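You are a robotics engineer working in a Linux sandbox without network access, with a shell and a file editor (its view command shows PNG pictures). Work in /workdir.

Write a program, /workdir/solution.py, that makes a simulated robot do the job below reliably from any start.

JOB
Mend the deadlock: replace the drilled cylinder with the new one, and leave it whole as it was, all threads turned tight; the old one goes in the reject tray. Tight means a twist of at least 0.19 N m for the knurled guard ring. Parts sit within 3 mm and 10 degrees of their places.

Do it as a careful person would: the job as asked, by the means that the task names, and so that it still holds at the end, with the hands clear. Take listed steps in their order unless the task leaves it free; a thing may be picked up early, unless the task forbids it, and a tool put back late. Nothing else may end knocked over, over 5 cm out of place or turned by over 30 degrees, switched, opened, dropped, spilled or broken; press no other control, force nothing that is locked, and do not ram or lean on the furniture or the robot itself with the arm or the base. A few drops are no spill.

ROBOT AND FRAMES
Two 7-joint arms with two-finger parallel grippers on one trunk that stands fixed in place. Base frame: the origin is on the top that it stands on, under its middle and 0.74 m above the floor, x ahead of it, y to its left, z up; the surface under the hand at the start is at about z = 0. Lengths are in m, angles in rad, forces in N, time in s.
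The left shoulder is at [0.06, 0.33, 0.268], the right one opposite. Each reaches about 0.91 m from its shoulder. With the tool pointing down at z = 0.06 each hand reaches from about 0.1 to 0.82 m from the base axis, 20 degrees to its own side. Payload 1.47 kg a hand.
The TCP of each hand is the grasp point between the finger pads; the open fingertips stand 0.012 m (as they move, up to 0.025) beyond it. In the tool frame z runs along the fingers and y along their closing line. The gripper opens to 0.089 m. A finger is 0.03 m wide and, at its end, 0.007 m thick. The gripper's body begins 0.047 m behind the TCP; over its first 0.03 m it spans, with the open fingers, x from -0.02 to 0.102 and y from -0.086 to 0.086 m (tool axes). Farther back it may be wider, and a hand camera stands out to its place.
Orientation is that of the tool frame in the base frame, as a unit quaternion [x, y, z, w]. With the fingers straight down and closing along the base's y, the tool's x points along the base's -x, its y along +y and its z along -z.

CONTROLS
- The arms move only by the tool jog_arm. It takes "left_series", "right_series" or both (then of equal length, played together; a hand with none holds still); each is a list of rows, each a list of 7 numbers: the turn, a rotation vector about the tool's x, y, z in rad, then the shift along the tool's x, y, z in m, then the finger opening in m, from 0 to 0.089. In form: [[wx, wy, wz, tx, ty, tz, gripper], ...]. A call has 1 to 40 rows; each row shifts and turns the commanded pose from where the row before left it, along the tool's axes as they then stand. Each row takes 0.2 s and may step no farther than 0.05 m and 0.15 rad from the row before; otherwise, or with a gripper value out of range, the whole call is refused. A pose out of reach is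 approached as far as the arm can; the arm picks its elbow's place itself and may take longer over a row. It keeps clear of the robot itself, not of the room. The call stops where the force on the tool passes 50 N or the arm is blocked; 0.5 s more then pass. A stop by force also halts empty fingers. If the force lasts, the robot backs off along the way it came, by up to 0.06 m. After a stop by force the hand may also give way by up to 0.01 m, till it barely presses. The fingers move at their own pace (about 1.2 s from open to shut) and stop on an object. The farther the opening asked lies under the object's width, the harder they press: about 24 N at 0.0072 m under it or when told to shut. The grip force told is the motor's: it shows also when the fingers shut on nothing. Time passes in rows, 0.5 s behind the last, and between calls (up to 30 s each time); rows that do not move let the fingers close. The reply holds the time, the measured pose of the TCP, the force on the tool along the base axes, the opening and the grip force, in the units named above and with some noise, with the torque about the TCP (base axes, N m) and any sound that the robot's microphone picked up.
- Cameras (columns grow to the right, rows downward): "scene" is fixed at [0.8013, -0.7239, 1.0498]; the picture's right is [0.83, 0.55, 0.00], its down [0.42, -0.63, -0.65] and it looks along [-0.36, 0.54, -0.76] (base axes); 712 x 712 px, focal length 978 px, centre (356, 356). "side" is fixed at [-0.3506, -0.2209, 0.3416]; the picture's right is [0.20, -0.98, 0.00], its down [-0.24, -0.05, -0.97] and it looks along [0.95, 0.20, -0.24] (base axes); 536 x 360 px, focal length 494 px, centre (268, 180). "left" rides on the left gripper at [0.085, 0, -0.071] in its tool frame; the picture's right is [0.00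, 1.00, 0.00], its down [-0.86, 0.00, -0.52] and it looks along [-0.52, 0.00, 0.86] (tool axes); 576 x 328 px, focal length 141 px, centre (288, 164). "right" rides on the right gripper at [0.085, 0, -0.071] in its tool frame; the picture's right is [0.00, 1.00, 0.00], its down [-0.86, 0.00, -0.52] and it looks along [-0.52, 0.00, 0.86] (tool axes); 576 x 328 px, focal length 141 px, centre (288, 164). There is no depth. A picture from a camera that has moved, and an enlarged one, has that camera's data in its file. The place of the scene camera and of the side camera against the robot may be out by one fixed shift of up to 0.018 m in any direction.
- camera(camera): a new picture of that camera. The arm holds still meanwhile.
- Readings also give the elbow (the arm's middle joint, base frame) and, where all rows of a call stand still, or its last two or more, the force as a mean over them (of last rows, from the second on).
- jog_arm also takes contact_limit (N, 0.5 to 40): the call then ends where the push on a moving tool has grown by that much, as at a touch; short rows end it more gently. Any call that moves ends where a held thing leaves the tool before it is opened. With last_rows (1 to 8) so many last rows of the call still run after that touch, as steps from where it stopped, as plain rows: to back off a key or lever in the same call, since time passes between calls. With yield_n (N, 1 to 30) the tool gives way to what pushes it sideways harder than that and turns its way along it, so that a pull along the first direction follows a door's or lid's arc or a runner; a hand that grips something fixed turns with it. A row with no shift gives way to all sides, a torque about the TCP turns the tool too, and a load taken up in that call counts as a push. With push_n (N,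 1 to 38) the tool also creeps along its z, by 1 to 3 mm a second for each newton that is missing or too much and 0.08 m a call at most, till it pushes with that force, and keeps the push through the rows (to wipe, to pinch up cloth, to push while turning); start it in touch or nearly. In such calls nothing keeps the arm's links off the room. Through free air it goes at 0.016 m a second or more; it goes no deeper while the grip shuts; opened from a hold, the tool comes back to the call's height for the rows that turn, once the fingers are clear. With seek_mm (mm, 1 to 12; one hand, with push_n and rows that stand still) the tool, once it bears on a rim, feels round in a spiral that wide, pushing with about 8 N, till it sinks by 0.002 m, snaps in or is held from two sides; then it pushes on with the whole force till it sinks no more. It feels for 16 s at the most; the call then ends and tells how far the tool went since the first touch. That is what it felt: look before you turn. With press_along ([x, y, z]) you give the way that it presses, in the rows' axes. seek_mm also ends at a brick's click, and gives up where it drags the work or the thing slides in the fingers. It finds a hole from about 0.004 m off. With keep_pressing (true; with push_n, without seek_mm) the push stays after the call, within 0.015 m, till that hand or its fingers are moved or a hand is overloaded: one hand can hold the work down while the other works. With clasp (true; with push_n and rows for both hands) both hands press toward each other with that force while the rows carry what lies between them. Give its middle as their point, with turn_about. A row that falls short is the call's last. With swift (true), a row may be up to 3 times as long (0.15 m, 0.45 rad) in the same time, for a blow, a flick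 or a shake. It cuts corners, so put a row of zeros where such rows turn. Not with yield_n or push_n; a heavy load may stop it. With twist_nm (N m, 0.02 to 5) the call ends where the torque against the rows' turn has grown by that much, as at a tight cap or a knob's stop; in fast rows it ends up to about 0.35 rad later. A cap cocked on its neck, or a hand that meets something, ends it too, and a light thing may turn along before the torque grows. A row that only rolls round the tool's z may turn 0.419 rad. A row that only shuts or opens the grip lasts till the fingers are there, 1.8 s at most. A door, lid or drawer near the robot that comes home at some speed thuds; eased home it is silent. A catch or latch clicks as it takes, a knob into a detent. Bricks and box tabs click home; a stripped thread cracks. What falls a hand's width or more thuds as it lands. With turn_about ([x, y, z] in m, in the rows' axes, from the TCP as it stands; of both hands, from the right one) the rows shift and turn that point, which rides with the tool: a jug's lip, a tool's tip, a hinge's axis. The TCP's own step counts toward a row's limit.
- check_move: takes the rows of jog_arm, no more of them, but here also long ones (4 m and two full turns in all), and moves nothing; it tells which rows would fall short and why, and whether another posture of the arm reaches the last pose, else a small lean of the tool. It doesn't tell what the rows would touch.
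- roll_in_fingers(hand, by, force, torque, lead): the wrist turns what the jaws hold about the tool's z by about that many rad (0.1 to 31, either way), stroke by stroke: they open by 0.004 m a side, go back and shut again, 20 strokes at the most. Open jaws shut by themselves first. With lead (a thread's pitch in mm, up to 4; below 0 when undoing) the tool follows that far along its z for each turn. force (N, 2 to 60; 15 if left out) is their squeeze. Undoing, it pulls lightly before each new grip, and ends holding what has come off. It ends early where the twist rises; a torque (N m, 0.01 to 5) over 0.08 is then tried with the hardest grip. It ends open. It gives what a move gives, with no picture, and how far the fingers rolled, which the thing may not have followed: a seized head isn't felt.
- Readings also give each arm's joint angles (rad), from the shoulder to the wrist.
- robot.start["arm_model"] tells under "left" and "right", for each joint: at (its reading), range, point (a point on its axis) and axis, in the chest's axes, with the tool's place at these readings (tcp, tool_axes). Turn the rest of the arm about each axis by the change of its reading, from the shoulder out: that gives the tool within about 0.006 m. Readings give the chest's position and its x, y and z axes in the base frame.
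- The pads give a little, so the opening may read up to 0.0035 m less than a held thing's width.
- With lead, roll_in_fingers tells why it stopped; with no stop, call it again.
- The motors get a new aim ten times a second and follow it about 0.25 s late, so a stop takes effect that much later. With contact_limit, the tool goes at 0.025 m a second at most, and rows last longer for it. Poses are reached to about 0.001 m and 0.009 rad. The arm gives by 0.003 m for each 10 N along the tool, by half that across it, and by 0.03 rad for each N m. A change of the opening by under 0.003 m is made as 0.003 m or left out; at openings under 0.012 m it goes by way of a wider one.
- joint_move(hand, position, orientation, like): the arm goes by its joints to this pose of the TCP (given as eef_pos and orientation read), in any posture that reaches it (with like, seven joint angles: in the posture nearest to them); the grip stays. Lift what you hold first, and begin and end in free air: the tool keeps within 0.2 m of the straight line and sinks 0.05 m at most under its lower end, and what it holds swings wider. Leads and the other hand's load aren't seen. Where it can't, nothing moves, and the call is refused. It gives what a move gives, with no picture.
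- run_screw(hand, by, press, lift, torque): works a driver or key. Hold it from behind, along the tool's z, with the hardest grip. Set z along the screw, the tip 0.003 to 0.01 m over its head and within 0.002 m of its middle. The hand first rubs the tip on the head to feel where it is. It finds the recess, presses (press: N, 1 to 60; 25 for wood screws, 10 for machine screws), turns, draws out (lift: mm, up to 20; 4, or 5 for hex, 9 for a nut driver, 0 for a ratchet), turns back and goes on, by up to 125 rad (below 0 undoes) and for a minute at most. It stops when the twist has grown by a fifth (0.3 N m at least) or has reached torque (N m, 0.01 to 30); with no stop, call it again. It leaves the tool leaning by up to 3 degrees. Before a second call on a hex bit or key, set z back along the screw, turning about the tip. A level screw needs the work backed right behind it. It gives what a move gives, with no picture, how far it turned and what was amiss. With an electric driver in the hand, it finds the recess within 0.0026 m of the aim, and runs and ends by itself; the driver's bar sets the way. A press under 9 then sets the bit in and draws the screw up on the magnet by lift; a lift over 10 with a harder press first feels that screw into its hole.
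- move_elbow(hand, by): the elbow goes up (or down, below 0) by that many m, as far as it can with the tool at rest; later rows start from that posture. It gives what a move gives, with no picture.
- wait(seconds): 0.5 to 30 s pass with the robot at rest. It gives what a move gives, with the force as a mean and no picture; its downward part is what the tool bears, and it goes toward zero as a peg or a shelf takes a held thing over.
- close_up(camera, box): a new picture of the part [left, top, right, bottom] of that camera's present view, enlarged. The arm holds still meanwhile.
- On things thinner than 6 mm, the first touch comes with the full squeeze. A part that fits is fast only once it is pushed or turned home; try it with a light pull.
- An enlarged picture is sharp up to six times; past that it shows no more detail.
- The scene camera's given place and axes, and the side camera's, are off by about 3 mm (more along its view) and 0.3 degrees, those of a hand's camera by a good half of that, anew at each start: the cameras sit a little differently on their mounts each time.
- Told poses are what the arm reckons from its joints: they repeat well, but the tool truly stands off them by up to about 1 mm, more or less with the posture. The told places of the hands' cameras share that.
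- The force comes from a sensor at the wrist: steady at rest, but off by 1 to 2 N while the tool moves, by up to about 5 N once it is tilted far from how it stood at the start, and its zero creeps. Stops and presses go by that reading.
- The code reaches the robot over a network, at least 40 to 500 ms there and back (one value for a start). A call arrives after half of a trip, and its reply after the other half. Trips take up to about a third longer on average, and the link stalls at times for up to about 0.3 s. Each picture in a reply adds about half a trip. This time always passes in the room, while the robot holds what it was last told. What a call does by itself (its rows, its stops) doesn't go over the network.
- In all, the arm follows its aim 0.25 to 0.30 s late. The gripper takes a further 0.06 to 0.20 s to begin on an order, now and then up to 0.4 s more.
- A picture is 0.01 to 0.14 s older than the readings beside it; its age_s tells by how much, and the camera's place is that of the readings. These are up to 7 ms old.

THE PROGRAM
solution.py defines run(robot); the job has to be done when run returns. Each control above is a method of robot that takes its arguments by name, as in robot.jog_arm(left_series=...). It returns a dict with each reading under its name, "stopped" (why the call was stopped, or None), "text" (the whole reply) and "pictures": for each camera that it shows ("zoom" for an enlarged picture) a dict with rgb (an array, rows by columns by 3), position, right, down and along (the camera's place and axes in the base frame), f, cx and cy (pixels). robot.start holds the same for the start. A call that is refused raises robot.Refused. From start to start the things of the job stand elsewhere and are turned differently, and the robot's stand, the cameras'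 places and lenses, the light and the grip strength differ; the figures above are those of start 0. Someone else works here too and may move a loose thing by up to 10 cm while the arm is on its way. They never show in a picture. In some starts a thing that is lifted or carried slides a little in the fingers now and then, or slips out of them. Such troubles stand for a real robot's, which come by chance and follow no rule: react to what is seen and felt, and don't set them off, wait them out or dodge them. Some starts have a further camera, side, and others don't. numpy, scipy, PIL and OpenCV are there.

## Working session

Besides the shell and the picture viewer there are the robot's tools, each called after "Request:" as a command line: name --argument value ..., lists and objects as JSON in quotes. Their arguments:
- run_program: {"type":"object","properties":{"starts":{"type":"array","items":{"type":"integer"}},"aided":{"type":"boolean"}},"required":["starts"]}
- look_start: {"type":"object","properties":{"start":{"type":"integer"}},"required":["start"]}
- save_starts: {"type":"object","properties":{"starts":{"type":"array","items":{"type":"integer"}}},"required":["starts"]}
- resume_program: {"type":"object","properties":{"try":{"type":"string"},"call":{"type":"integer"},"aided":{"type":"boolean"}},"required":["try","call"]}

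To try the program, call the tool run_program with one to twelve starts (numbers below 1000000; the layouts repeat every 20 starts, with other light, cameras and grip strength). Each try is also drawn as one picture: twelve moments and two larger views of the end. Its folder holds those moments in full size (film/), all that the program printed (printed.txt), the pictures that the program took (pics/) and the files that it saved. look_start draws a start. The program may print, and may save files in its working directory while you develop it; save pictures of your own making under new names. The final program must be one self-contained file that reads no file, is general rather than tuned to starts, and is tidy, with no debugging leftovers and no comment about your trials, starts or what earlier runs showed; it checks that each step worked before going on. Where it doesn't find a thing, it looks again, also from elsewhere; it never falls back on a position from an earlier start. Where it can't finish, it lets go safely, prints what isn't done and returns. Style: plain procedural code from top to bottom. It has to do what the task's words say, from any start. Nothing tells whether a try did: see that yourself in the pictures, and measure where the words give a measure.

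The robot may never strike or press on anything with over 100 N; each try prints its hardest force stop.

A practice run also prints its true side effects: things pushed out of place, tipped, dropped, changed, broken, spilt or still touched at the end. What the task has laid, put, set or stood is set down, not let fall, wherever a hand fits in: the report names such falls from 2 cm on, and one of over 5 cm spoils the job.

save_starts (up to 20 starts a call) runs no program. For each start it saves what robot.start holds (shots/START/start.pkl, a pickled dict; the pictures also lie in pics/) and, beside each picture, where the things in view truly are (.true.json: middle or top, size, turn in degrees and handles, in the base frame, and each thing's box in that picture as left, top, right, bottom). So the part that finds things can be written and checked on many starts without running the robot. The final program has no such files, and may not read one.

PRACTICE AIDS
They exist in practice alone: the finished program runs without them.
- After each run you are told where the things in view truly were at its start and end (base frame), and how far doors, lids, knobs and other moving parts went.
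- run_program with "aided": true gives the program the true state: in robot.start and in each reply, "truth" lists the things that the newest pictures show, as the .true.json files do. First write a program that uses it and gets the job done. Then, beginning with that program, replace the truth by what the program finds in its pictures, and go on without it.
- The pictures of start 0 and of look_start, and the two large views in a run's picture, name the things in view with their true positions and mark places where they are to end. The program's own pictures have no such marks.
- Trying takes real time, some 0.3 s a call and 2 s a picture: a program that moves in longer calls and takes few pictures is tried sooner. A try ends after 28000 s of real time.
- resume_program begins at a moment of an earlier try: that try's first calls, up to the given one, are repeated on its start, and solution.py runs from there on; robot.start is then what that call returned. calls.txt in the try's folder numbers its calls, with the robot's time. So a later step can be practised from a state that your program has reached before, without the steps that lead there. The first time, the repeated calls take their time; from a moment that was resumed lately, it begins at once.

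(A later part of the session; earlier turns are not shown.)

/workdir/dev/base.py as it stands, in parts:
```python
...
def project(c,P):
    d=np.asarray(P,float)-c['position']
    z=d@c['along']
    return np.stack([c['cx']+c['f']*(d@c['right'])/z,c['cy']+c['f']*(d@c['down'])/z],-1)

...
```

```bash
cd /workdir; head -n -1 runs/006_start12/printed.txt | cut -c1-260; echo; grep play runs/006_start14/printed.txt | cut -c1-220
```

```text
play right [0.4595 0.0535 0.4   ] err [-0.3 -0.7 -0.7] [0. 0. 0.] None q [0.696, 0.339, 0.096, 1.11, -0.033, 1.693, -2.358] elbow [0.1691, -0.2322, 0.5271]
play right [ 0.1868 -0.6562  0.4   ] err [ 0.5  0.1 -0.3] [ 0.002 -0.004 -0.001] None q [-0.309, -0.536, -0.616, 1.927, -0.297, 1.66, -1.681] elbow [-0.0561, -0.325, 0.5419]
play left [0.25 0.25 0.3 ] err [ 0.  -0.3  1. ] [ 0.001 -0.004 -0.002] None q [0.239, -0.986, 0.098, 2.564, 0.08, 1.559, -0.11] elbow [-0.1509, 0.3759, 0.4726]
play left [0.25 0.25 0.12] err [-0.4 -0.3 -0.8] [-0.005  0.007  0.002] None q [0.274, -0.906, 0.148, 3.054, 0.148, 0.998, -0.112] elbow [-0.133, 0.3761, 0.4899]
play left [0.25 0.25 0.07] err [ 0.1 -0.3 -0.5] [0.003 0.004 0.002] None q [0.286, -0.719, 0.178, 3.135, 0.173, 0.73, -0.105] elbow [-0.0903, 0.365, 0.523]
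play left [0.25 0.25 0.07] err [ 0.  -0.2 -0.3] [ 0.005 -0.004  0.004] None q [0.073, -0.775, 0.508, 3.126, 0.494, 0.785, 1.192] elbow [-0.113, 0.317, 0.5102]
play left [0.25 0.25 0.07] err [ 0.   0.1 -0.4] [-0.003 -0.005 -0.007] None q [0.079, -0.773, 0.49, 3.128, 0.489, 0.782, 2.281] elbow [-0.113, 0.319, 0.5099]
play left [0.25 0.25 0.07] err [-0.7  0.   0. ] [0.001 0.006 0.002] None q [0.44, -0.721, -0.068, 3.14, -0.065, 0.728, 0.04] elbow [-0.0779, 0.399, 0.5229]
play left [0.25 0.25 0.07] err [ 0.7 -0.6  0.1] [-0.002 -0.004 -0.   ] None q [0.668, -0.754, -0.417, 3.129, -0.414, 0.761, -1.236] elbow [-0.0571, 0.4491, 0.5151]
play left [0.25 0.25 0.07] err [0.6 0.4 0.3] [-0.004 -0.     0.001] None q [0.826, -0.813, -0.646, 3.112, -0.627, 0.834, -2.197] elbow [-0.0421, 0.4869, 0.5002]
play left [0.25 0.25 0.07] err [-0.4  0.5 -0.3] [0.    0.    0.006] None q [0.442, -0.726, -0.07, 3.143, -0.07, 0.724, 0.049] elbow [-0.0789, 0.3998, 0.522]
play left [0.25 0.25 0.12] err [ 0.9 -0.1  1.2] [ 0.002 -0.    -0.004] None q [0.449, -0.906, -0.061, 3.054, -0.059, 0.995, 0.04] elbow [-0.117, 0.4189, 0.4899]
0 [0.2498 0.2496 0.1204] [ 0.0024  0.0016 -0.0041]
0 [0.2498 0.2496 0.1204] [ 0.0024  0.0016 -0.0041]
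0.0002 [0.2508 0.2493 0.1206] [ 0.0024  0.0016 -0.0041]
0.0002 [0.2508 0.2493 0.1206] [ 0.0024  0.0016 -0.0041]
0.0002 [0.2508 0.2493 0.1206] [ 0.0024  0.0016 -0.0041]
0.0002 [0.2508 0.2493 0.1206] [ 0.0024  0.0016 -0.0041]
-0.0002 [0.2508 0.2493 0.1206] [ 0.0024  0.0016 -0.0041]
-0.0002 [0.2508 0.2493 0.1206] [ 0.0024  0.0016 -0.0041]
-0.0002 [0.2508 0.2493 0.1206] [ 0.0024  0.0016 -0.0041]
-0.0002 [0.2508 0.2493 0.1206] [ 0.0024  0.0016 -0.0041]
0.001 [0.2508 0.2493 0.1206] [ 0.0024  0.0016 -0.0041]
-0.001 [0.2508 0.2493 0.1206] [ 0.0024  0.0016 -0.0041]
0.005 [0.2547 0.2477 0.1204] [ 0.0008  0.0039 -0.0041]
-0.005 [0.2507 0.2494 0.1203] [ 0.0024  0.0016 -0.0041]
0.005 [0.2548 0.2473 0.1201] [ 0.0008  0.0039 -0.0041]
-0.005 [0.2504 0.2498 0.1201] [ 0.0024  0.0016 -0.0041]
0 [0.2502 0.2498 0.12  ] [ 0.0024  0.0016 -0.0041]
   > time_s: 55.2 | left_eef_pos: [0.2502, 0.2498, 0.12] | left_orientation: [0.98, -0.2, -0.001, -0.001] | left_ft_force: [0.3, -0.2, 0.0] | left_wrist_torque: [0.03, 0.05, 0.0] | left_grip_width: 0.0889 | left_gripper_force: 0.0 | left_joint angles: [0.461, 
play left [0.245 0.45  0.14 ] err [ 0.8 -0.7  1.1] [ 0.003 -0.001  0.001] None q [-0.126, -0.499, -0.438, 2.702, -0.182, 1.257, 0.185] elbow [-0.0412, 0.3402, 0.5479]
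play left [0.245 0.45  0.055] err [-0.3 -0.1 -0.5] [-0.004  0.001  0.001] None q [-0.094, -0.237, -0.508, 2.805, -0.143, 0.902, 0.117] elbow [0.0342, 0.353, 0.5639]
play left [0.245 0.45  0.2  ] err [-0.2  0.6  0.1] [0. 0. 0.] None q [-0.113, -0.595, -0.41, 2.585, -0.173, 1.464, 0.208] elbow [-0.0661, 0.337, 0.538]
play left [0.25 0.25 0.2 ] err [-0.2 -1.2 -0.1] [ 0.007 -0.004 -0.004] None q [0.407, -1.009, 0.005, 2.864, -0.003, 1.286, 0.007] elbow [-0.1419, 0.417, 0.469]
play left [0.2498 0.2488 0.4   ] err [ 0.7  2.1 -0.2] [-0.004  0.001  0.002] None q [0.41, -0.864, -0.007, 2.22, -0.009, 1.782, 0.005] elbow [-0.113, 0.4061, 0.4979]
play left [0.1868 0.6562 0.4   ] err [-1.4 -0.4 -0.9] [-0.002  0.002  0.004] None q [-0.831, -0.422, -0.272, 1.941, -0.112, 1.611, 2.117] elbow [0.0, 0.2851, 0.5558]
play right [0.25 0.25 0.35] err [-5.8 -0.4  0. ] [-0.001  0.002  0.008] None q [1.066, 0.571, 0.354, 0.93, -0.19, 1.67, 0.087] elbow [0.1399, -0.1461, 0.488]
play right [0.25 0.25 0.07] err [ -3.3  -1.  178.7] [-0.001  0.002  0.008] None q [1.0, 0.503, 0.358, 1.335, -0.173, 1.337, 0.096] elbow [0.144, -0.1651, 0.5011]
play right [0.25 0.25 0.07] err [ -3.7  -0.8 178.6] [-0.002  0.    -1.49 ] None q [1.0, 0.503, 0.36, 1.335, -0.173, 1.337, 0.096] elbow [0.144, -0.1651, 0.5011]
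play right [0.25 0.25 0.07] err [ -3.7  -0.8 178.6] [-3.00e-03 -1.00e-03 -2.59e+00] None q [1.0, 0.503, 0.36, 1.335, -0.173, 1.337, 0.096] elbow [0.144, -0.1651, 0.5011]
play right [0.25 0.25 0.07] err [ -3.6  -1.  177.3] [-0.001  0.002  0.01 ] None q [1.0, 0.503, 0.358, 1.339, -0.173, 1.333, 0.096] elbow [0.144, -0.1651, 0.5011]
play right [0.25 0.25 0.07] err [0.6 0.6 0.1] [ 0.004 -0.    -0.005] None q [1.218, 0.648, 0.044, 1.6, -0.033, 0.89, 1.524] elbow [0.1329, -0.124, 0.4701]
play right [0.25 0.25 0.07] err [ 0.1  0.1 -0.4] [-0.002 -0.003  0.   ] None q [1.386, 0.656, -0.162, 1.595, 0.122, 0.902, 2.527] elbow [0.1089, -0.1159, 0.469]
play right [0.25 0.25 0.07] err [-0.4 -0.  -0.1] [-0.003  0.    -0.   ] None q [0.983, 0.677, 0.34, 1.592, -0.267, 0.92, 0.162] elbow [0.1691, -0.1349, 0.4652]
play right [0.25 0.25 0.14] err [ 0.5 -0.6 -0.4] [-0.003  0.    -0.003] None q [0.969, 0.583, 0.367, 1.534, -0.229, 1.068, 0.14] elbow [0.159, -0.1528, 0.4858]
play right [0.245 0.45  0.14 ] err [-1.7 -0.9  0.7] [0.002 0.003 0.005] None q [1.29, 1.312, 0.295, 0.337, -0.3, 1.152, 0.049] elbow [0.1271, -0.0411, 0.2938]
play right [0.245 0.45  0.06 ] err [-1.   0.2 76.8] [ 0.006 -0.    -0.001] None q [1.283, 1.293, 0.288, 0.387, -0.293, 1.121, 0.054] elbow [0.1299, -0.042, 0.3001]

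play right [ 0.4336 -0.33    0.4   ] err [0.3 0.4 0.9] [-0.002 -0.002 -0.   ] None q [-1.03, -0.496, 0.738, 1.857, 0.326, 1.656, 2.815] elbow [0.0361, -0.2221, 0.5438]
play right [ 0.1868 -0.6562  0.4   ] err [-0.8  0.  -1.5] [0.002 0.004 0.   ] None q [-1.297, -0.401, 0.072, 1.943, 0.026, 1.602, 1.97] elbow [0.0459, -0.265, 0.558]
play left [0.2  0.15 0.3 ] err [-0.1 -0.2 -1.3] [ 0.    -0.004  0.003] None q [0.677, -0.906, 0.152, 2.534, 0.115, 1.508, -0.141] elbow [-0.1001, 0.448, 0.49]
play left [0.2  0.15 0.12] err [-0.2 -0.1  0.5] [-0.001  0.007 -0.001] None q [0.714, -0.782, 0.227, 2.991, 0.206, 0.932, -0.161] elbow [-0.0758, 0.4321, 0.5119]
play left [0.2  0.15 0.07] err [-0.1  0.   0.4] [ 0.004  0.    -0.003] None q [0.721, -0.595, 0.265, 3.065, 0.234, 0.674, -0.154] elbow [-0.0412, 0.4, 0.539]
play left [0.2  0.15 0.07] err [ 0.4 -0.3  0. ] [-0.001 -0.004  0.005] None q [0.482, -0.653, 0.59, 3.051, 0.531, 0.724, 1.154] elbow [-0.08, 0.37, 0.527]
play left [0.2  0.15 0.07] err [-0.5  0.5  0. ] [-0.001 -0.001  0.002] None q [0.382, -0.698, 0.717, 3.042, 0.649, 0.773, 2.166] elbow [-0.1, 0.357, 0.518]
play left [0.2  0.15 0.07] err [-0.6  0.3 -0.1] [ 0.002  0.004 -0.001] None q [0.792, -0.588, 0.164, 3.07, 0.152, 0.663, -0.103] elbow [-0.0301, 0.4091, 0.5399]
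play left [0.2  0.15 0.07] err [ 0.2 -0.2  0.6] [-0.005  0.002  0.002] None q [1.026, -0.592, -0.168, 3.07, -0.145, 0.66, -1.407] elbow [0.0051, 0.4379, 0.5399]
play left [0.2  0.15 0.07] err [ 0.2 -0.2 -0.8] [-0.    -0.002 -0.008] None q [1.201, -0.609, -0.401, 3.063, -0.367, 0.682, -2.363] elbow [0.0331, 0.457, 0.536]
play left [0.2  0.15 0.07] err [ 0.4 -0.3 -0.7] [0.003 0.001 0.003] None q [0.78, -0.583, 0.182, 3.068, 0.162, 0.658, -0.105] elbow [-0.0312, 0.4062, 0.541]
play left [0.2  0.15 0.12] err [-0.2 -0.2 -0.1] [-0.004 -0.003  0.003] None q [0.796, -0.782, 0.14, 3.002, 0.122, 0.915, -0.086] elbow [-0.0639, 0.4461, 0.513]
play left [0.195 0.35  0.14 ] err [0.  0.2 0.1] [-0.006  0.     0.002] None q [0.04, -0.867, -0.199, 2.939, -0.117, 1.412, 0.126] elbow [-0.1301, 0.3482, 0.497]
play left [0.195 0.35  0.055] err [-0.5  0.7  0.2] [ 0.007  0.003 -0.003] None q [0.037, -0.588, -0.243, 3.081, -0.159, 0.998, 0.115] elbow [-0.0601, 0.347, 0.5399]
play left [0.195 0.35  0.2  ] err [-0.3  0.2 -0.6] [ 0.004 -0.006 -0.001] None q [0.058, -0.937, -0.173, 2.798, -0.094, 1.618, 0.138] elbow [-0.1451, 0.3509, 0.4831]
play left [0.2  0.15 0.2 ] err [ 0.2 -0.5  1.7] [-0.008  0.002  0.   ] None q [0.668, -0.918, 0.204, 2.813, 0.18, 1.237, -0.175] elbow [-0.1049, 0.446, 0.487]
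play left [0.2002 0.1495 0.4   ] err [ 0.4 -0.2 -0.2] [-0.003 -0.001  0.003] None q [0.627, -0.81, 0.141, 2.19, 0.112, 1.749, -0.162] elbow [-0.0871, 0.427, 0.508]
play left [0.1868 0.6562 0.4   ] err [ 0.3 -0.   1.9] [ 0.004  0.    -0.004] None q [0.305, -0.881, -0.815, 1.876, -0.637, 1.888, -1.319] elbow [-0.1218, 0.428, 0.482]
play right [0.2  0.15 0.35] err [ 0.9  0.2 -1.5] [-0.004 -0.001 -0.004] None q [0.166, 0.225, 1.267, 1.592, -0.216, 1.487, 0.164] elbow [0.131, -0.2669, 0.5498]
play right [0.2  0.15 0.07] err [-0.5  1.6  0. ] [0.    0.003 0.004] None q [0.408, 0.536, 0.934, 2.077, -0.595, 0.819, 0.41] elbow [0.2051, -0.2211, 0.504]
play right [0.2  0.15 0.07] err [0.1 0.4 0.7] [ 0.003 -0.005  0.003] None q [0.218, 0.737, 1.182, 2.056, -0.867, 0.96, -0.916] elbow [0.2559, -0.237, 0.4721]
play right [0.2  0.15 0.07] err [ 0.8 -0.1 -0.7] [ 0.002  0.001 -0.003] None q [0.148, 0.899, 1.302, 2.037, -1.019, 1.084, -1.932] elbow [0.288, -0.2449, 0.4401]
play right [0.2  0.15 0.07] err [ 0.7  0.4 -1. ] [-0.003  0.    -0.003] None q [0.396, 0.546, 0.946, 2.075, -0.611, 0.827, 0.424] elbow [0.2082, -0.2219, 0.5019]
play right [0.2  0.15 0.07] err [-0.4 -0.1  0. ] [ 0.     0.002 -0.001] None q [0.66, 0.407, 0.651, 2.103, -0.361, 0.74, 1.756] elbow [0.163, -0.21, 0.521]
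play right [0.2  0.15 0.07] err [0.2 0.1 1.3] [ 0.    -0.003  0.   ] None q [0.833, 0.363, 0.469, 2.107, -0.248, 0.723, 2.775] elbow [0.142, -0.205, 0.525]
play right [0.2  0.15 0.07] err [ 0.3 -0.1 -1.4] [-0.    -0.003  0.003] None q [0.4, 0.541, 0.941, 2.082, -0.607, 0.817, 0.419] elbow [0.2069, -0.222, 0.5028]
play right [0.2  0.15 0.14] err [-0.7 -0.9  0.1] [ 0.003 -0.     0.   ] None q [0.286, 0.396, 1.084, 2.044, -0.433, 0.949, 0.309] elbow [0.1771, -0.247, 0.5289]
play right [0.195 0.35  0.14 ] err [  5.3 -69.9  -0.5] [-0.124  0.032 -0.031] None q [0.606, 0.667, 0.902, 1.716, -0.689, 0.848, 0.422] elbow [0.2071, -0.178, 0.4779]
play right [0.195 0.35  0.06 ] err [  5.5 -70.1  79.8] [ 0.001 -0.001 -0.001] None q [0.604, 0.665, 0.902, 1.717, -0.689, 0.846, 0.422] elbow [0.207, -0.1789, 0.4779]
```

View /workdir/runs/006_start12/film.png

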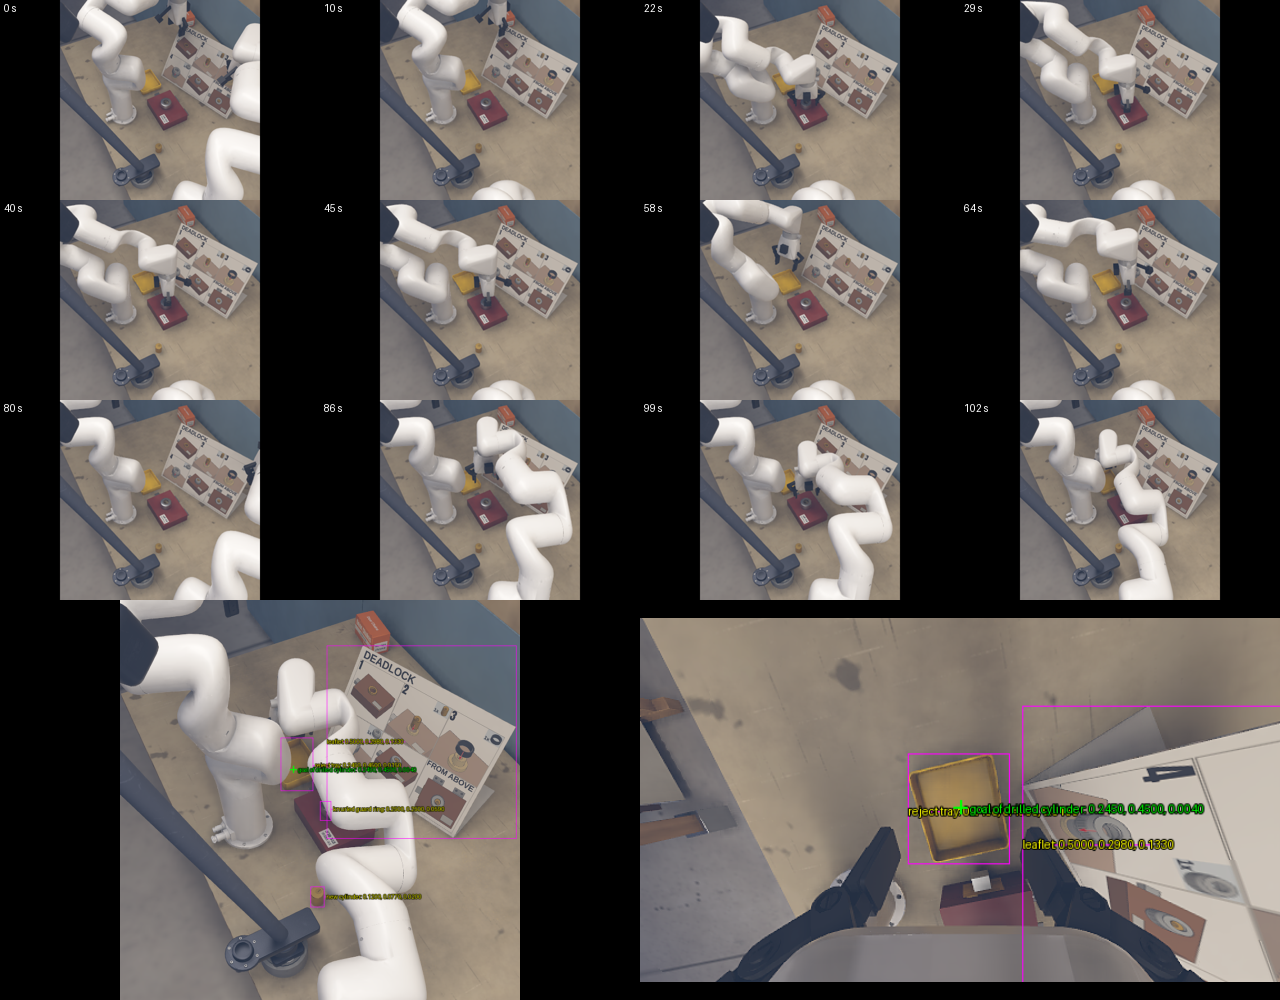

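```bash
cd /workdir; cat > dev/vis.py <<'EOF'
import numpy as np, cv2, json, pickle, glob
def load(path):
    path=path.replace('.png','')
    c=json.load(open(path+'.json'))
    for k in('position','right','down','along'): c[k]=np.array(c[k])
    c['rgb']=cv2.imread(path+'.png')[:,:,::-1].copy()
    return c
def project(c,P):
    d=np.asarray(P,float)-c['position']; z=d@c['along']
    return np.stack([c['cx']+c['f']*(d@c['right'])/z,c['cy']+c['f']*(d@c['down'])/z],-1)
def rect(c,o,ex,ey,half,res):
    t=np.arange(-half,half+1e-9,res)
    P=np.array(o)+t[None,:,None]*np.array(ex)+t[::-1,None,None]*np.array(ey)
    uv=project(c,P).astype(np.float32)-0.5
    return cv2.remap(c['rgb'],uv[...,0],uv[...,1],cv2.INTER_LINEAR)
def gridded(im,half,res,step):
    im=im.copy();n=im.shape[0]
    for k in range(-int(half/step),int(half/step)+1):
        x=int(round((k*step+half)/res))
        col=(0,255,255) if k==0 else (0,255,0)
        im[::4,min(x,n-1)]=col; im[min(x,n-1),::4]=col
    return im
def save(name,ims,cols=None):
    if not isinstance(ims,list): ims=[ims]
    cols=cols or len(ims)
    h=max(i.shape[0] for i in ims);w=max(i.shape[1] for i in ims)
    W=np.zeros((h*((len(ims)+cols-1)//cols),w*cols,3),np.uint8)
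    for k,i in enumerate(ims):
        if i.ndim==2: i=np.dstack([i]*3)
        W[(k//cols)*h:(k//cols)*h+i.shape[0],(k%cols)*w:(k%cols)*w+i.shape[1]]=i
    cv2.imwrite('/workdir/pics/'+name+'.png',W[:,:,::-1])
def truth(s):
    d={}
    for c in('scene','left','right','side'):
        for t in json.load(open(f'/workdir/shots/{s}/pics/000_{c}.true.json'))['things']: d[t['name']]=t
    return d
EOF
cat > dev/t2.py <<'EOF'
import sys; sys.path.insert(0,'dev')
from vis import *
L=np.array([0.28284,-0.21213,0]);a=-np.pi/4;ex=[np.cos(a),np.sin(a),0];ey=[-np.sin(a),np.cos(a),0]
up=lambda z:L+[0,0,z]
ims=[gridded(rect(load('runs/005_start3/pics/108_right'),up(0.044),ex,ey,0.12,0.0004),0.12,0.0004,0.02),
gridded(rect(load('runs/005_start3/pics/109_zoom'),up(0.053),ex,ey,0.03,0.0001),0.03,0.0001,0.005),
gridded(rect(load('runs/005_start3/pics/060_zoom'),up(0.069),ex,ey,0.03,0.0001),0.03,0.0001,0.005),
gridded(rect(load('runs/002_start3/pics/013_zoom'),up(0.073),ex,ey,0.03,0.0001),0.03,0.0001,0.005)]
a=np.radians(-38);ex=[np.cos(a),np.sin(a),0];ey=[-np.sin(a),np.cos(a),0]
ims.append(gridded(rect(load('runs/002_start3/pics/017_zoom'),[0.433,-0.316,0.04],ex,ey,0.03,0.0001),0.03,0.0001,0.005))
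a=-np.pi/4;ex=[np.cos(a),np.sin(a),0];ey=[-np.sin(a),np.cos(a),0]
ims.append(gridded(rect(load('shots/8/pics/000_scene'),[0.35355,-0.28284,0.044],ex,ey,0.12,0.0004),0.12,0.0004,0.02))
save('m',ims,3)
EOF
python3 dev/t2.py
```

```text
(no output)
```

View /workdir/pics/m.png

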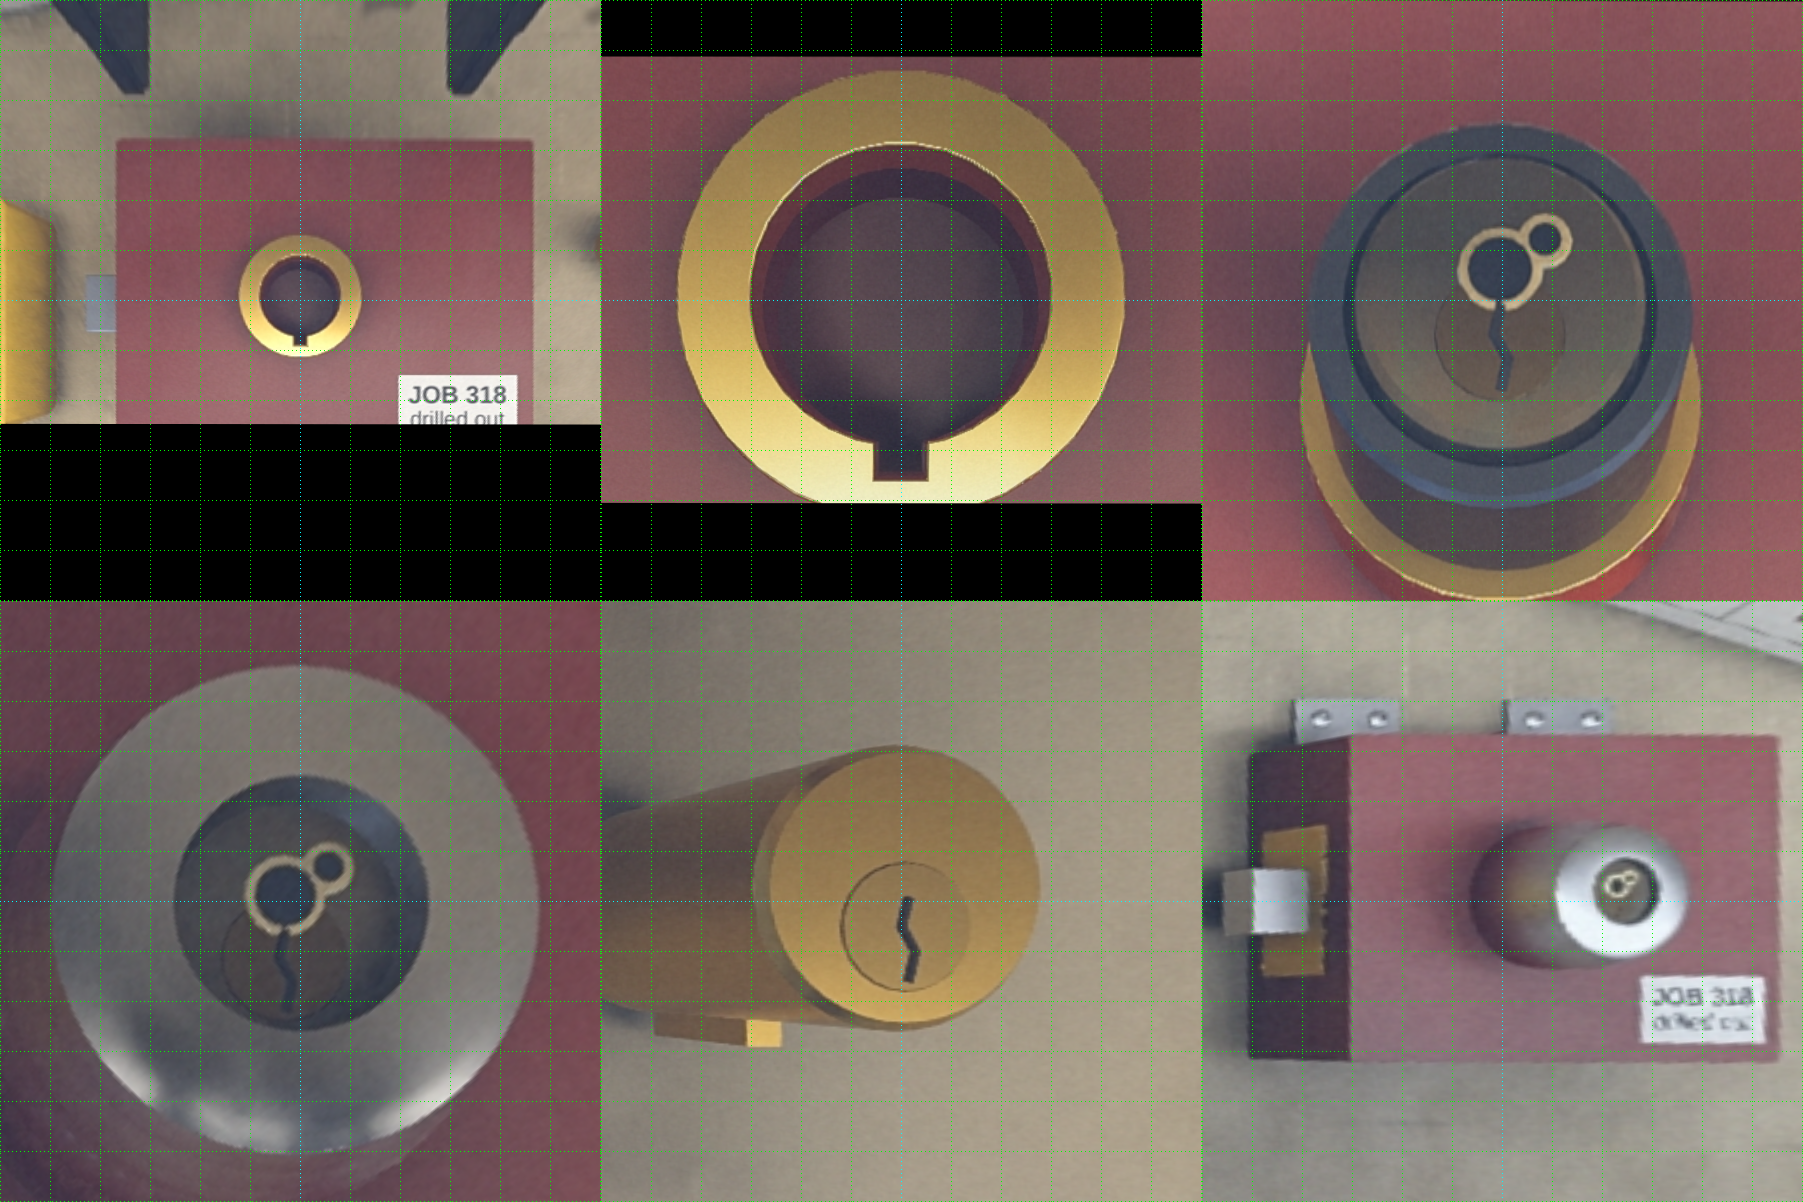

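```bash
cd /workdir; cat > dev/aided.py <<'EOF'
import numpy as np, cv2, json
from types import SimpleNamespace
from scipy.spatial.transform import Rotation as Rot

S = SimpleNamespace()
SHOULDER={'left':np.array([0.06,0.33]),'right':np.array([0.06,-0.33])}
def wrap(a): return (a+np.pi)%(2*np.pi)-np.pi
def unit(a): return np.array([np.cos(a),np.sin(a)])
def at(p,z): return np.array([p[0],p[1],z])
def down(yaw): return Rot.from_euler('z', yaw).as_matrix() @ np.diag([-1.0, 1.0, -1.0])
def heading(p): return np.arctan2(*(np.asarray(p)[:2]-SHOULDER[S.hand])[::-1])
def reach(p): return np.hypot(*(np.asarray(p)[:2]-SHOULDER[S.hand]))
def yaw_of(R): return np.arctan2(R[1,1],R[0,1])-np.pi/2
def reading(k): return S.last[S.hand+'_'+k]
def tool(): return np.array(reading('eef_pos')),Rot.from_quat(reading('orientation')).as_matrix()
def outward(p,rho,lean=0.0):
    a=heading(p)
    return Rot.from_rotvec(lean*np.array([-np.sin(a),np.cos(a),0])).as_matrix()@down(a+np.pi+rho)
def wrist():
    p,R=tool(); q7=reading('joint angles')[6]*(1 if S.hand=='left' else -1)
    return q7+wrap(yaw_of(R)-heading(p)-np.pi-q7)
def brief(tag,r=None):
    r=r or S.last; o='left' if S.hand=='right' else 'right'
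    skip=(o,'chest',S.hand+'_elbow',S.hand+' joints',S.hand+'_orientation')
    print(tag,'>',' | '.join(l.replace(S.hand+'_','') for l in r['text'].split('\n') if not l.startswith(skip))[:420])
def play(poses,step=0.04,turn=0.14,**k):
    p0,R0=tool(); rows=[]
    for p,R in poses:
        rv=Rot.from_matrix(R0.T@R).as_rotvec()
        n=int(max(1,np.ceil(np.linalg.norm(p-p0)/step),np.ceil(np.linalg.norm(rv)/turn)))
        for i in range(n):
            rows.append([float(v) for v in(*(rv/n),*(R0.T@(p-p0)/n),S.gap)]); R0=R0@Rot.from_rotvec(rv/n).as_matrix()
        p0=p
    for i in range(0,len(rows),40):
        S.last=S.robot.jog_arm(**{S.hand+'_series':rows[i:i+40]},**k)
        if S.last['stopped']: break
    e=tool()[0]-poses[-1][0]
    if S.last['stopped'] or np.linalg.norm(e)>0.0025 or k: brief('play %s err %s'%(np.round(poses[-1][0],4),np.round(e*1000,1)))
    return S.last['stopped']
def line(p,R=None,**k):
    return play([(np.array(p,float),S.R if R is None else R)],**k)
def travel(p1,rho1,lean=0.0):
    p0,R0=tool(); rho0=wrist(); p1=np.array(p1,float)
    a=heading(p0); lean0=-np.arcsin(R0[:2,2]@unit(a))
    n=int(max(1,np.ceil(np.linalg.norm(p1-p0)/0.025),np.ceil(abs(heading(p1)+rho1-a-rho0)/0.12),np.ceil(abs(lean-lean0)/0.1)))
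    poses=[]
    for t in np.arange(1,n+1)/n:
        p=p0+(p1-p0)*t; r=max(reach(p),reach(p0)+(reach(p1)-reach(p0))*t if reach(p)<0.3 else 0)
        p[:2]=SHOULDER[S.hand]+r*unit(heading(p))
        poses.append((p,outward(p,rho0+(rho1-rho0)*t,lean0+(lean-lean0)*t)))
    S.R=poses[-1][1]
    return play(poses)
def fingers(g):
    S.gap=g
    S.last=S.robot.jog_arm(**{S.hand+'_series':[[0,0,0,0,0,0,g]]}); brief('grip %.3f'%g)
    return reading('grip_width')
def project(c,P):
    d=np.asarray(P,float)-c['position']; z=d@c['along']
    return np.stack([c['cx']+c['f']*(d@c['right'])/z,c['cy']+c['f']*(d@c['down'])/z],-1)
def note(r):
    for t in r.get('truth',[]): S.truth[t['name']]=t
def thing(n):
    t=S.truth[n]; c=np.array(t.get('centre',t.get('top'))); y=np.radians(t['yaw'])
    if 'cylinder' in n and not t['tilt']: c[:2]-=0.0015*unit(y-np.pi/2)
    return c,y
def look(tag,P=None,size=0.035):
    r=S.robot.camera(camera=S.hand); note(r); c=r['pictures'][S.hand]
    p,R=tool()
    rec={'tag':tag,'hand':S.hand,'p':p,'R':R,'wide':c,'truth':r['truth'],'width':reading('grip_width')}
    if P is not None:
        u,v=project(c,P); half=max(27,size*c['f']/((P-c['position'])@c['along']))
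        box=[int(max(0,u-half)),int(max(0,v-half)),int(min(576,u+half)),int(min(328,v+half))]
        rec['zoom']=S.robot.close_up(camera=S.hand,box=box)['pictures']['zoom']
    S.log.append(rec)
    print('look',tag,[(t['name'][:7],t['centre'],t['yaw'],t['tilt']) for t in r['truth'] if t['name'] not in('leaflet','door scrap') and 'box' not in t['name']])
    return c
def box_dist(P,c,y,half):
    d=P-np.asarray(c)[:2]; q=np.abs(np.stack([d@unit(y),d@unit(y+np.pi/2)],-1))-half
    return np.linalg.norm(np.maximum(q,0),axis=-1)
def spot(others):
    g=np.stack(np.meshgrid(np.arange(0.05,0.62,0.01),np.arange(-0.62,0.62,0.01)),-1).reshape(-1,2)
    L,y=S.lock,S.yaw
    ok=box_dist(g,L+0.005*unit(y)+0.01*unit(y+np.pi/2),y,[0.095,0.075])>0.075
    ok&=box_dist(g,*thing('door scrap'),[0.065,0.055])>0.075
    ok&=box_dist(g,*thing('leaflet'),[0.21,0.097])>0.09
    ok&=np.linalg.norm(g,axis=1)>0.18
    for b in SHOULDER.values(): ok&=np.linalg.norm(g-b,axis=1)>0.245
    ok&=np.linalg.norm(g-SHOULDER[S.hand],axis=1)<0.6
    for o in others: ok&=np.linalg.norm(g-o[:2],axis=1)>0.1
    g=g[ok]; return g[np.argmin(np.linalg.norm(g-L,axis=1))]
def put(p,z,width):
    line(at(p,z+0.012))
    line(at(p,z-0.008),step=0.002,contact_limit=3)
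    fingers(width+0.02)
    line(at(p,z+0.035))
G,C,O,N='knurled guard ring','hardened steel collar','drilled cylinder','new cylinder'
def run(robot):
    S.robot=robot;S.last=robot.start;S.truth={};S.log=[];S.gap=0.089
    try: job(robot)
    finally:
        import pickle; pickle.dump(S.log,open('log.pkl','wb'))
def job(robot):
    note(robot.start)
    for c in('side','left','right'): note(robot.camera(camera=c))
    L,y=thing(G); M=np.array([unit(y),unit(y+np.pi/2)])
    L=M.T@(np.round(M@L[:2]/0.05)*0.05); S.lock,S.yaw=L,y
    near=min(SHOULDER,key=lambda h:np.hypot(*(L-SHOULDER[h])))
    S.hand='left' if near=='right' else 'right'; s=1 if S.hand=='left' else -1
    p,R=tool(); line(at(p,0.40),R)
    travel([0.06+0.35*np.cos(1.2),s*(0.33+0.35*np.sin(1.2)),0.40],np.sign(wrist())*2.0)
    S.hand=near
    p,R=tool(); line(at(p,max(p[2],0.33)),R)
    travel(at(L,0.30),np.sign(wrist())*1.57); look('survey')
    S.log.append({'tag':'scene','wide':robot.camera(camera='scene')['pictures']['scene']})
    k=np.sign(wrist())
    for rho in(2.1*k,0,-2.1*k):
        travel(at(L,0.105),rho); look('ring',at(L,0.07))
    travel(at(L,0.105),-2.0)
    S.gap=0.075; line(at(L,0.069),step=0.01,contact_limit=6)
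    for i in range(3):
        S.last=robot.roll_in_fingers(hand=S.hand,by=-31,force=30,torque=1.0,lead=-1.5); brief('undo')
        if reading('gripper_force')>5: break
    S.gap=0.04; p,S.R=tool(); S.R=down(yaw_of(S.R))
    line(at(L,0.11),step=0.01); look('ring held',at(L,0.11),0.045)
    A=spot([thing(N)[0]]); B=spot([thing(N)[0],A]); print('spots',A,B)
    travel(at(A,0.11),1.5); look('ring held',at(A,0.11),0.045)
    put(A,0.025,0.057); look('ring table',thing(G)[0]+[0,0,0.01],0.045)
    line(at(A,0.11))
    travel(at(L,0.11),1.5); look('collar on',at(L,0.065))
    S.gap=0.058; line(at(L,0.079),step=0.01,contact_limit=6); fingers(0.025)
    look('collar held on',at(L,0.065))
    line(at(L,0.105),step=0.005); look('collar held',at(L,0.085))
    travel(at(B,0.105),1.5); look('collar held',at(B,0.085))
    put(B,0.026,0.04); look('collar table',thing(C)[0],0.04)
    line(at(B,0.11))
    travel(at(L,0.11),1.5); look('old on',at(L,0.065))
    S.gap=0.05; line(at(L,0.080),step=0.01,contact_limit=6); fingers(0.015)
    look('old held on',at(L,0.065))
    line(at(L,0.118),step=0.005); look('old held',at(L,0.085))
    T=thing('door scrap')[0]; lean=float(np.clip((0.225-reach(T))/0.22,0,0.4))
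    travel(at(T,0.118),0.0,lean); look('tray')
    put(T-0.05*S.R[:,2]*[1,1,0],0.054,0.029); look('old tray')
    line(tool()[0]+[0,0,0.03])
    travel(at(L,0.12),1.5); travel(at(L,0.09),1.5); look('bore',at(L,0.053))
    line(at(L,0.12))
    for k in range(3):
        P,yn=thing(N)
        turn=wrap(y-heading(L)-(yn-heading(P)))
        rho=-turn/2
        travel(at(P,0.12),rho); line(at(P,0.075)); look('new table',thing(N)[0]+[0,0,0.01])
        if np.linalg.norm(thing(N)[0]-P)<0.003: break
        line(at(P,0.12))
    S.gap=0.05; line(at(P,0.050),step=0.01,contact_limit=6); fingers(0.015)
    look('new held table',at(P,0.03))
    line(at(P,0.118)); look('new held',at(P,0.09))
    travel(at(L,0.118),rho+turn); look('new held over',at(L,0.08),0.04)
    c,yn=thing(N); p,R=tool()
    S.R=down(yaw_of(R)+wrap(y-yn)); Q=p[:2]+L-c[:2]; dz=p[2]-c[2]
    line(at(Q,dz+0.077)); look('new held near',at(L,0.072),0.04)
    line(at(Q,dz+0.045),step=0.002,contact_limit=8); look('new in',at(L,0.06))
    if tool()[0][2]>dz+0.053:
        S.last=robot.jog_arm(**{S.hand+'_series':[[0,0,0,0,0,0,S.gap]]*10},push_n=10,seek_mm=3); brief('seek'); look('new in',at(L,0.06))
    fingers(0.05); line(at(L,0.11)); look('new on',at(L,0.065))
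    for k in range(3):
        P=thing(C)[0]; travel(at(P,0.11),1.5); line(at(P,0.06)); look('collar table',thing(C)[0],0.04)
        if np.linalg.norm(thing(C)[0]-P)<0.003: break
        line(at(P,0.11))
    S.gap=0.06; line(at(P,0.026),step=0.01,contact_limit=6); fingers(0.025)
    line(at(P,0.105)); look('collar held',at(P,0.085))
    travel(at(L,0.105),1.5); look('collar held over',at(L,0.078),0.04)
    c,_=thing(C); p,R=tool(); Q=p[:2]+L-c[:2]; dz=p[2]-c[2]
    line(at(Q,dz+0.056),step=0.002,contact_limit=4); look('collar in',at(L,0.06))
    fingers(0.058); line(at(L,0.11)); look('collar on new',at(L,0.065))
    for k in range(3):
        P=thing(G)[0]; travel(at(P,0.11),1.5); line(at(P,0.07)); look('ring table',thing(G)[0]+[0,0,0.01],0.045)
        if np.linalg.norm(thing(G)[0]-P)<0.003: break
        line(at(P,0.11))
    S.gap=0.078; line(at(P,0.026),step=0.01,contact_limit=6); fingers(0.04)
    line(at(P,0.11)); look('ring held',at(P,0.11),0.045)
    travel(at(L,0.11),2.0); look('ring held over',at(L,0.09),0.05)
    c,_=thing(G); p,R=tool(); Q=p[:2]+L-c[:2]; dz=p[2]-c[2]
    line(at(Q,dz+0.058),step=0.002,contact_limit=4); look('ring in',at(L,0.07),0.045)
    for i in range(3):
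        S.last=robot.roll_in_fingers(hand=S.hand,by=31,force=20,torque=0.3,lead=1.5); brief('do up'); look('ring on',at(L,0.07),0.045)
        if S.last['fingers rolled']<30: break
    S.gap=0.08; p,R=tool(); S.R=down(yaw_of(R)); line(at(L,0.11)); look('ring end',at(L,0.07))
    travel(at(L,0.2),1.5); look('end')
EOF
cp dev/aided.py solution.py
```

```text
(no output)
```

Request:
run_program --starts '[12]' --aided true

```text
start 12: the program ran to its end; ended at 267 s after 151 calls; force stops 0; side effects: none; picture: runs/007_start12/film.png
truly, at the start (base frame, m): new cylinder middle [0.12, 0.077, 0.02], turned 102.0 degrees; knurled guard ring middle [0.25, 0.25, 0.059], turned -90.0 degrees; drilled cylinder middle [0.248, 0.25, 0.05], turned -90.0 degrees; door scrap top [0.245, 0.45, 0.004], turned -90.0 degrees; leaflet middle [0.5, 0.298, 0.133], turned -70.0 degrees; reject tray middle [0.245, 0.45, 0.015], turned -90.0 degrees
truly, at the end (base frame, m): new cylinder middle [0.248, 0.25, 0.05], turned -89.0 degrees; hardened steel collar middle [0.337, 0.127, 0.008], turned -108.0 degrees; knurled guard ring middle [0.246, 0.065, 0.015], turned -97.0 degrees; drilled cylinder middle [0.243, 0.45, 0.024], turned -119.0 degrees; door scrap top [0.245, 0.45, 0.004], turned -90.0 degrees; leaflet middle [0.5, 0.298, 0.133], turned -70.0 degrees; reject tray middle [0.245, 0.45, 0.015], turned -90.0 degrees
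 [0.255, -0.398, 0.723, 2.714, 0.37, 0.764, 1.225] | stopped in row 3 (left hand): the held thing left the tool; the commanded pose is now the measured one
look ring held [('new cyl', [0.248, 0.25, 0.05], -89.0, 0), ('hardene', [0.337, 0.127, 0.008], -108.0, 0), ('knurled', [0.246, 0.065, 0.015], -97.0, 0), ('drilled', [0.243, 0.45, 0.024], -119.0, 0), ('reject ', [0.245, 0.45, 0.015], -90.0, 0)]
look ring held over [('new cyl', [0.248, 0.25, 0.05], -89.0, 0), ('hardene', [0.337, 0.127, 0.008], -108.0, 0), ('knurled', [0.246, 0.065, 0.015], -97.0, 0), ('drilled', [0.243, 0.45, 0.024], -119.0, 0), ('reject ', [0.245, 0.45, 0.015], -90.0, 0)]
play [0.2539 0.4348 0.1527] err [ 0.9 -3.8  5.6] > time_s: 260.2 | eef_pos: [0.2548, 0.431, 0.1583] | ft_force: [0.5, 0.2, 0.4] | wrist_torque: [-0.03, 0.07, -0.01] | grip_width: 0.0403 | gripper_force: 0.1 | joint angles: [-0.489, -0.899, 0.009, 2.939, 0.01, 1.101, 1.117]
look ring in [('new cyl', [0.248, 0.25, 0.05], -89.0, 0), ('hardene', [0.337, 0.127, 0.008], -108.0, 0), ('knurled', [0.246, 0.065, 0.015], -97.0, 0), ('drilled', [0.243, 0.45, 0.024], -119.0, 0), ('reject ', [0.245, 0.45, 0.015], -90.0, 0)]
do up > time_s: 263.2 | eef_pos: [0.2547, 0.4308, 0.1581] | ft_force: [0.6, 0.1, 0.4] | mean force: [0.55, 0.18, 0.48] | wrist_torque: [-0.03, 0.08, -0.01] | grip_width: 0.0 | gripper_force: 20.5 | joint angles: [-0.489, -0.899, 0.009, 2.941, 0.01, 1.101, 1.117] | fingers rolled: 0.0 | strokes: 0 | stopped: the jaws are shut, and hold nothing
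look ring on [('new cyl', [0.248, 0.25, 0.05], -89.0, 0), ('hardene', [0.337, 0.127, 0.008], -108.0, 0), ('knurled', [0.246, 0.065, 0.015], -97.0, 0), ('drilled', [0.243, 0.45, 0.024], -119.0, 0), ('reject ', [0.245, 0.45, 0.015], -90.0, 0)]
play [0.25 0.25 0.11] err [-2.   0.6 -1.4] > time_s: 265.0 | eef_pos: [0.248, 0.2506, 0.1086] | ft_force: [0.7, 0.6, 0.5] | wrist_torque: [-0.09, 0.1, -0.02] | grip_width: 0.0802 | gripper_force: 0.1 | joint angles: [0.016, -0.958, 0.501, 3.065, 0.468, 1.026, 1.665]
look ring end [('new cyl', [0.248, 0.25, 0.05], -89.0, 0), ('hardene', [0.337, 0.127, 0.008], -108.0, 0), ('knurled', [0.246, 0.065, 0.015], -97.0, 0), ('drilled', [0.243, 0.45, 0.024], -119.0, 0), ('reject ', [0.245, 0.45, 0.015], -90.0, 0)]
look end [('new cyl', [0.248, 0.25, 0.05], -89.0, 0), ('hardene', [0.337, 0.127, 0.008], -108.0, 0), ('knurled', [0.246, 0.065, 0.015], -97.0, 0), ('drilled', [0.243, 0.45, 0.024], -119.0, 0), ('reject ', [0.245, 0.45, 0.015], -90.0, 0)]
```

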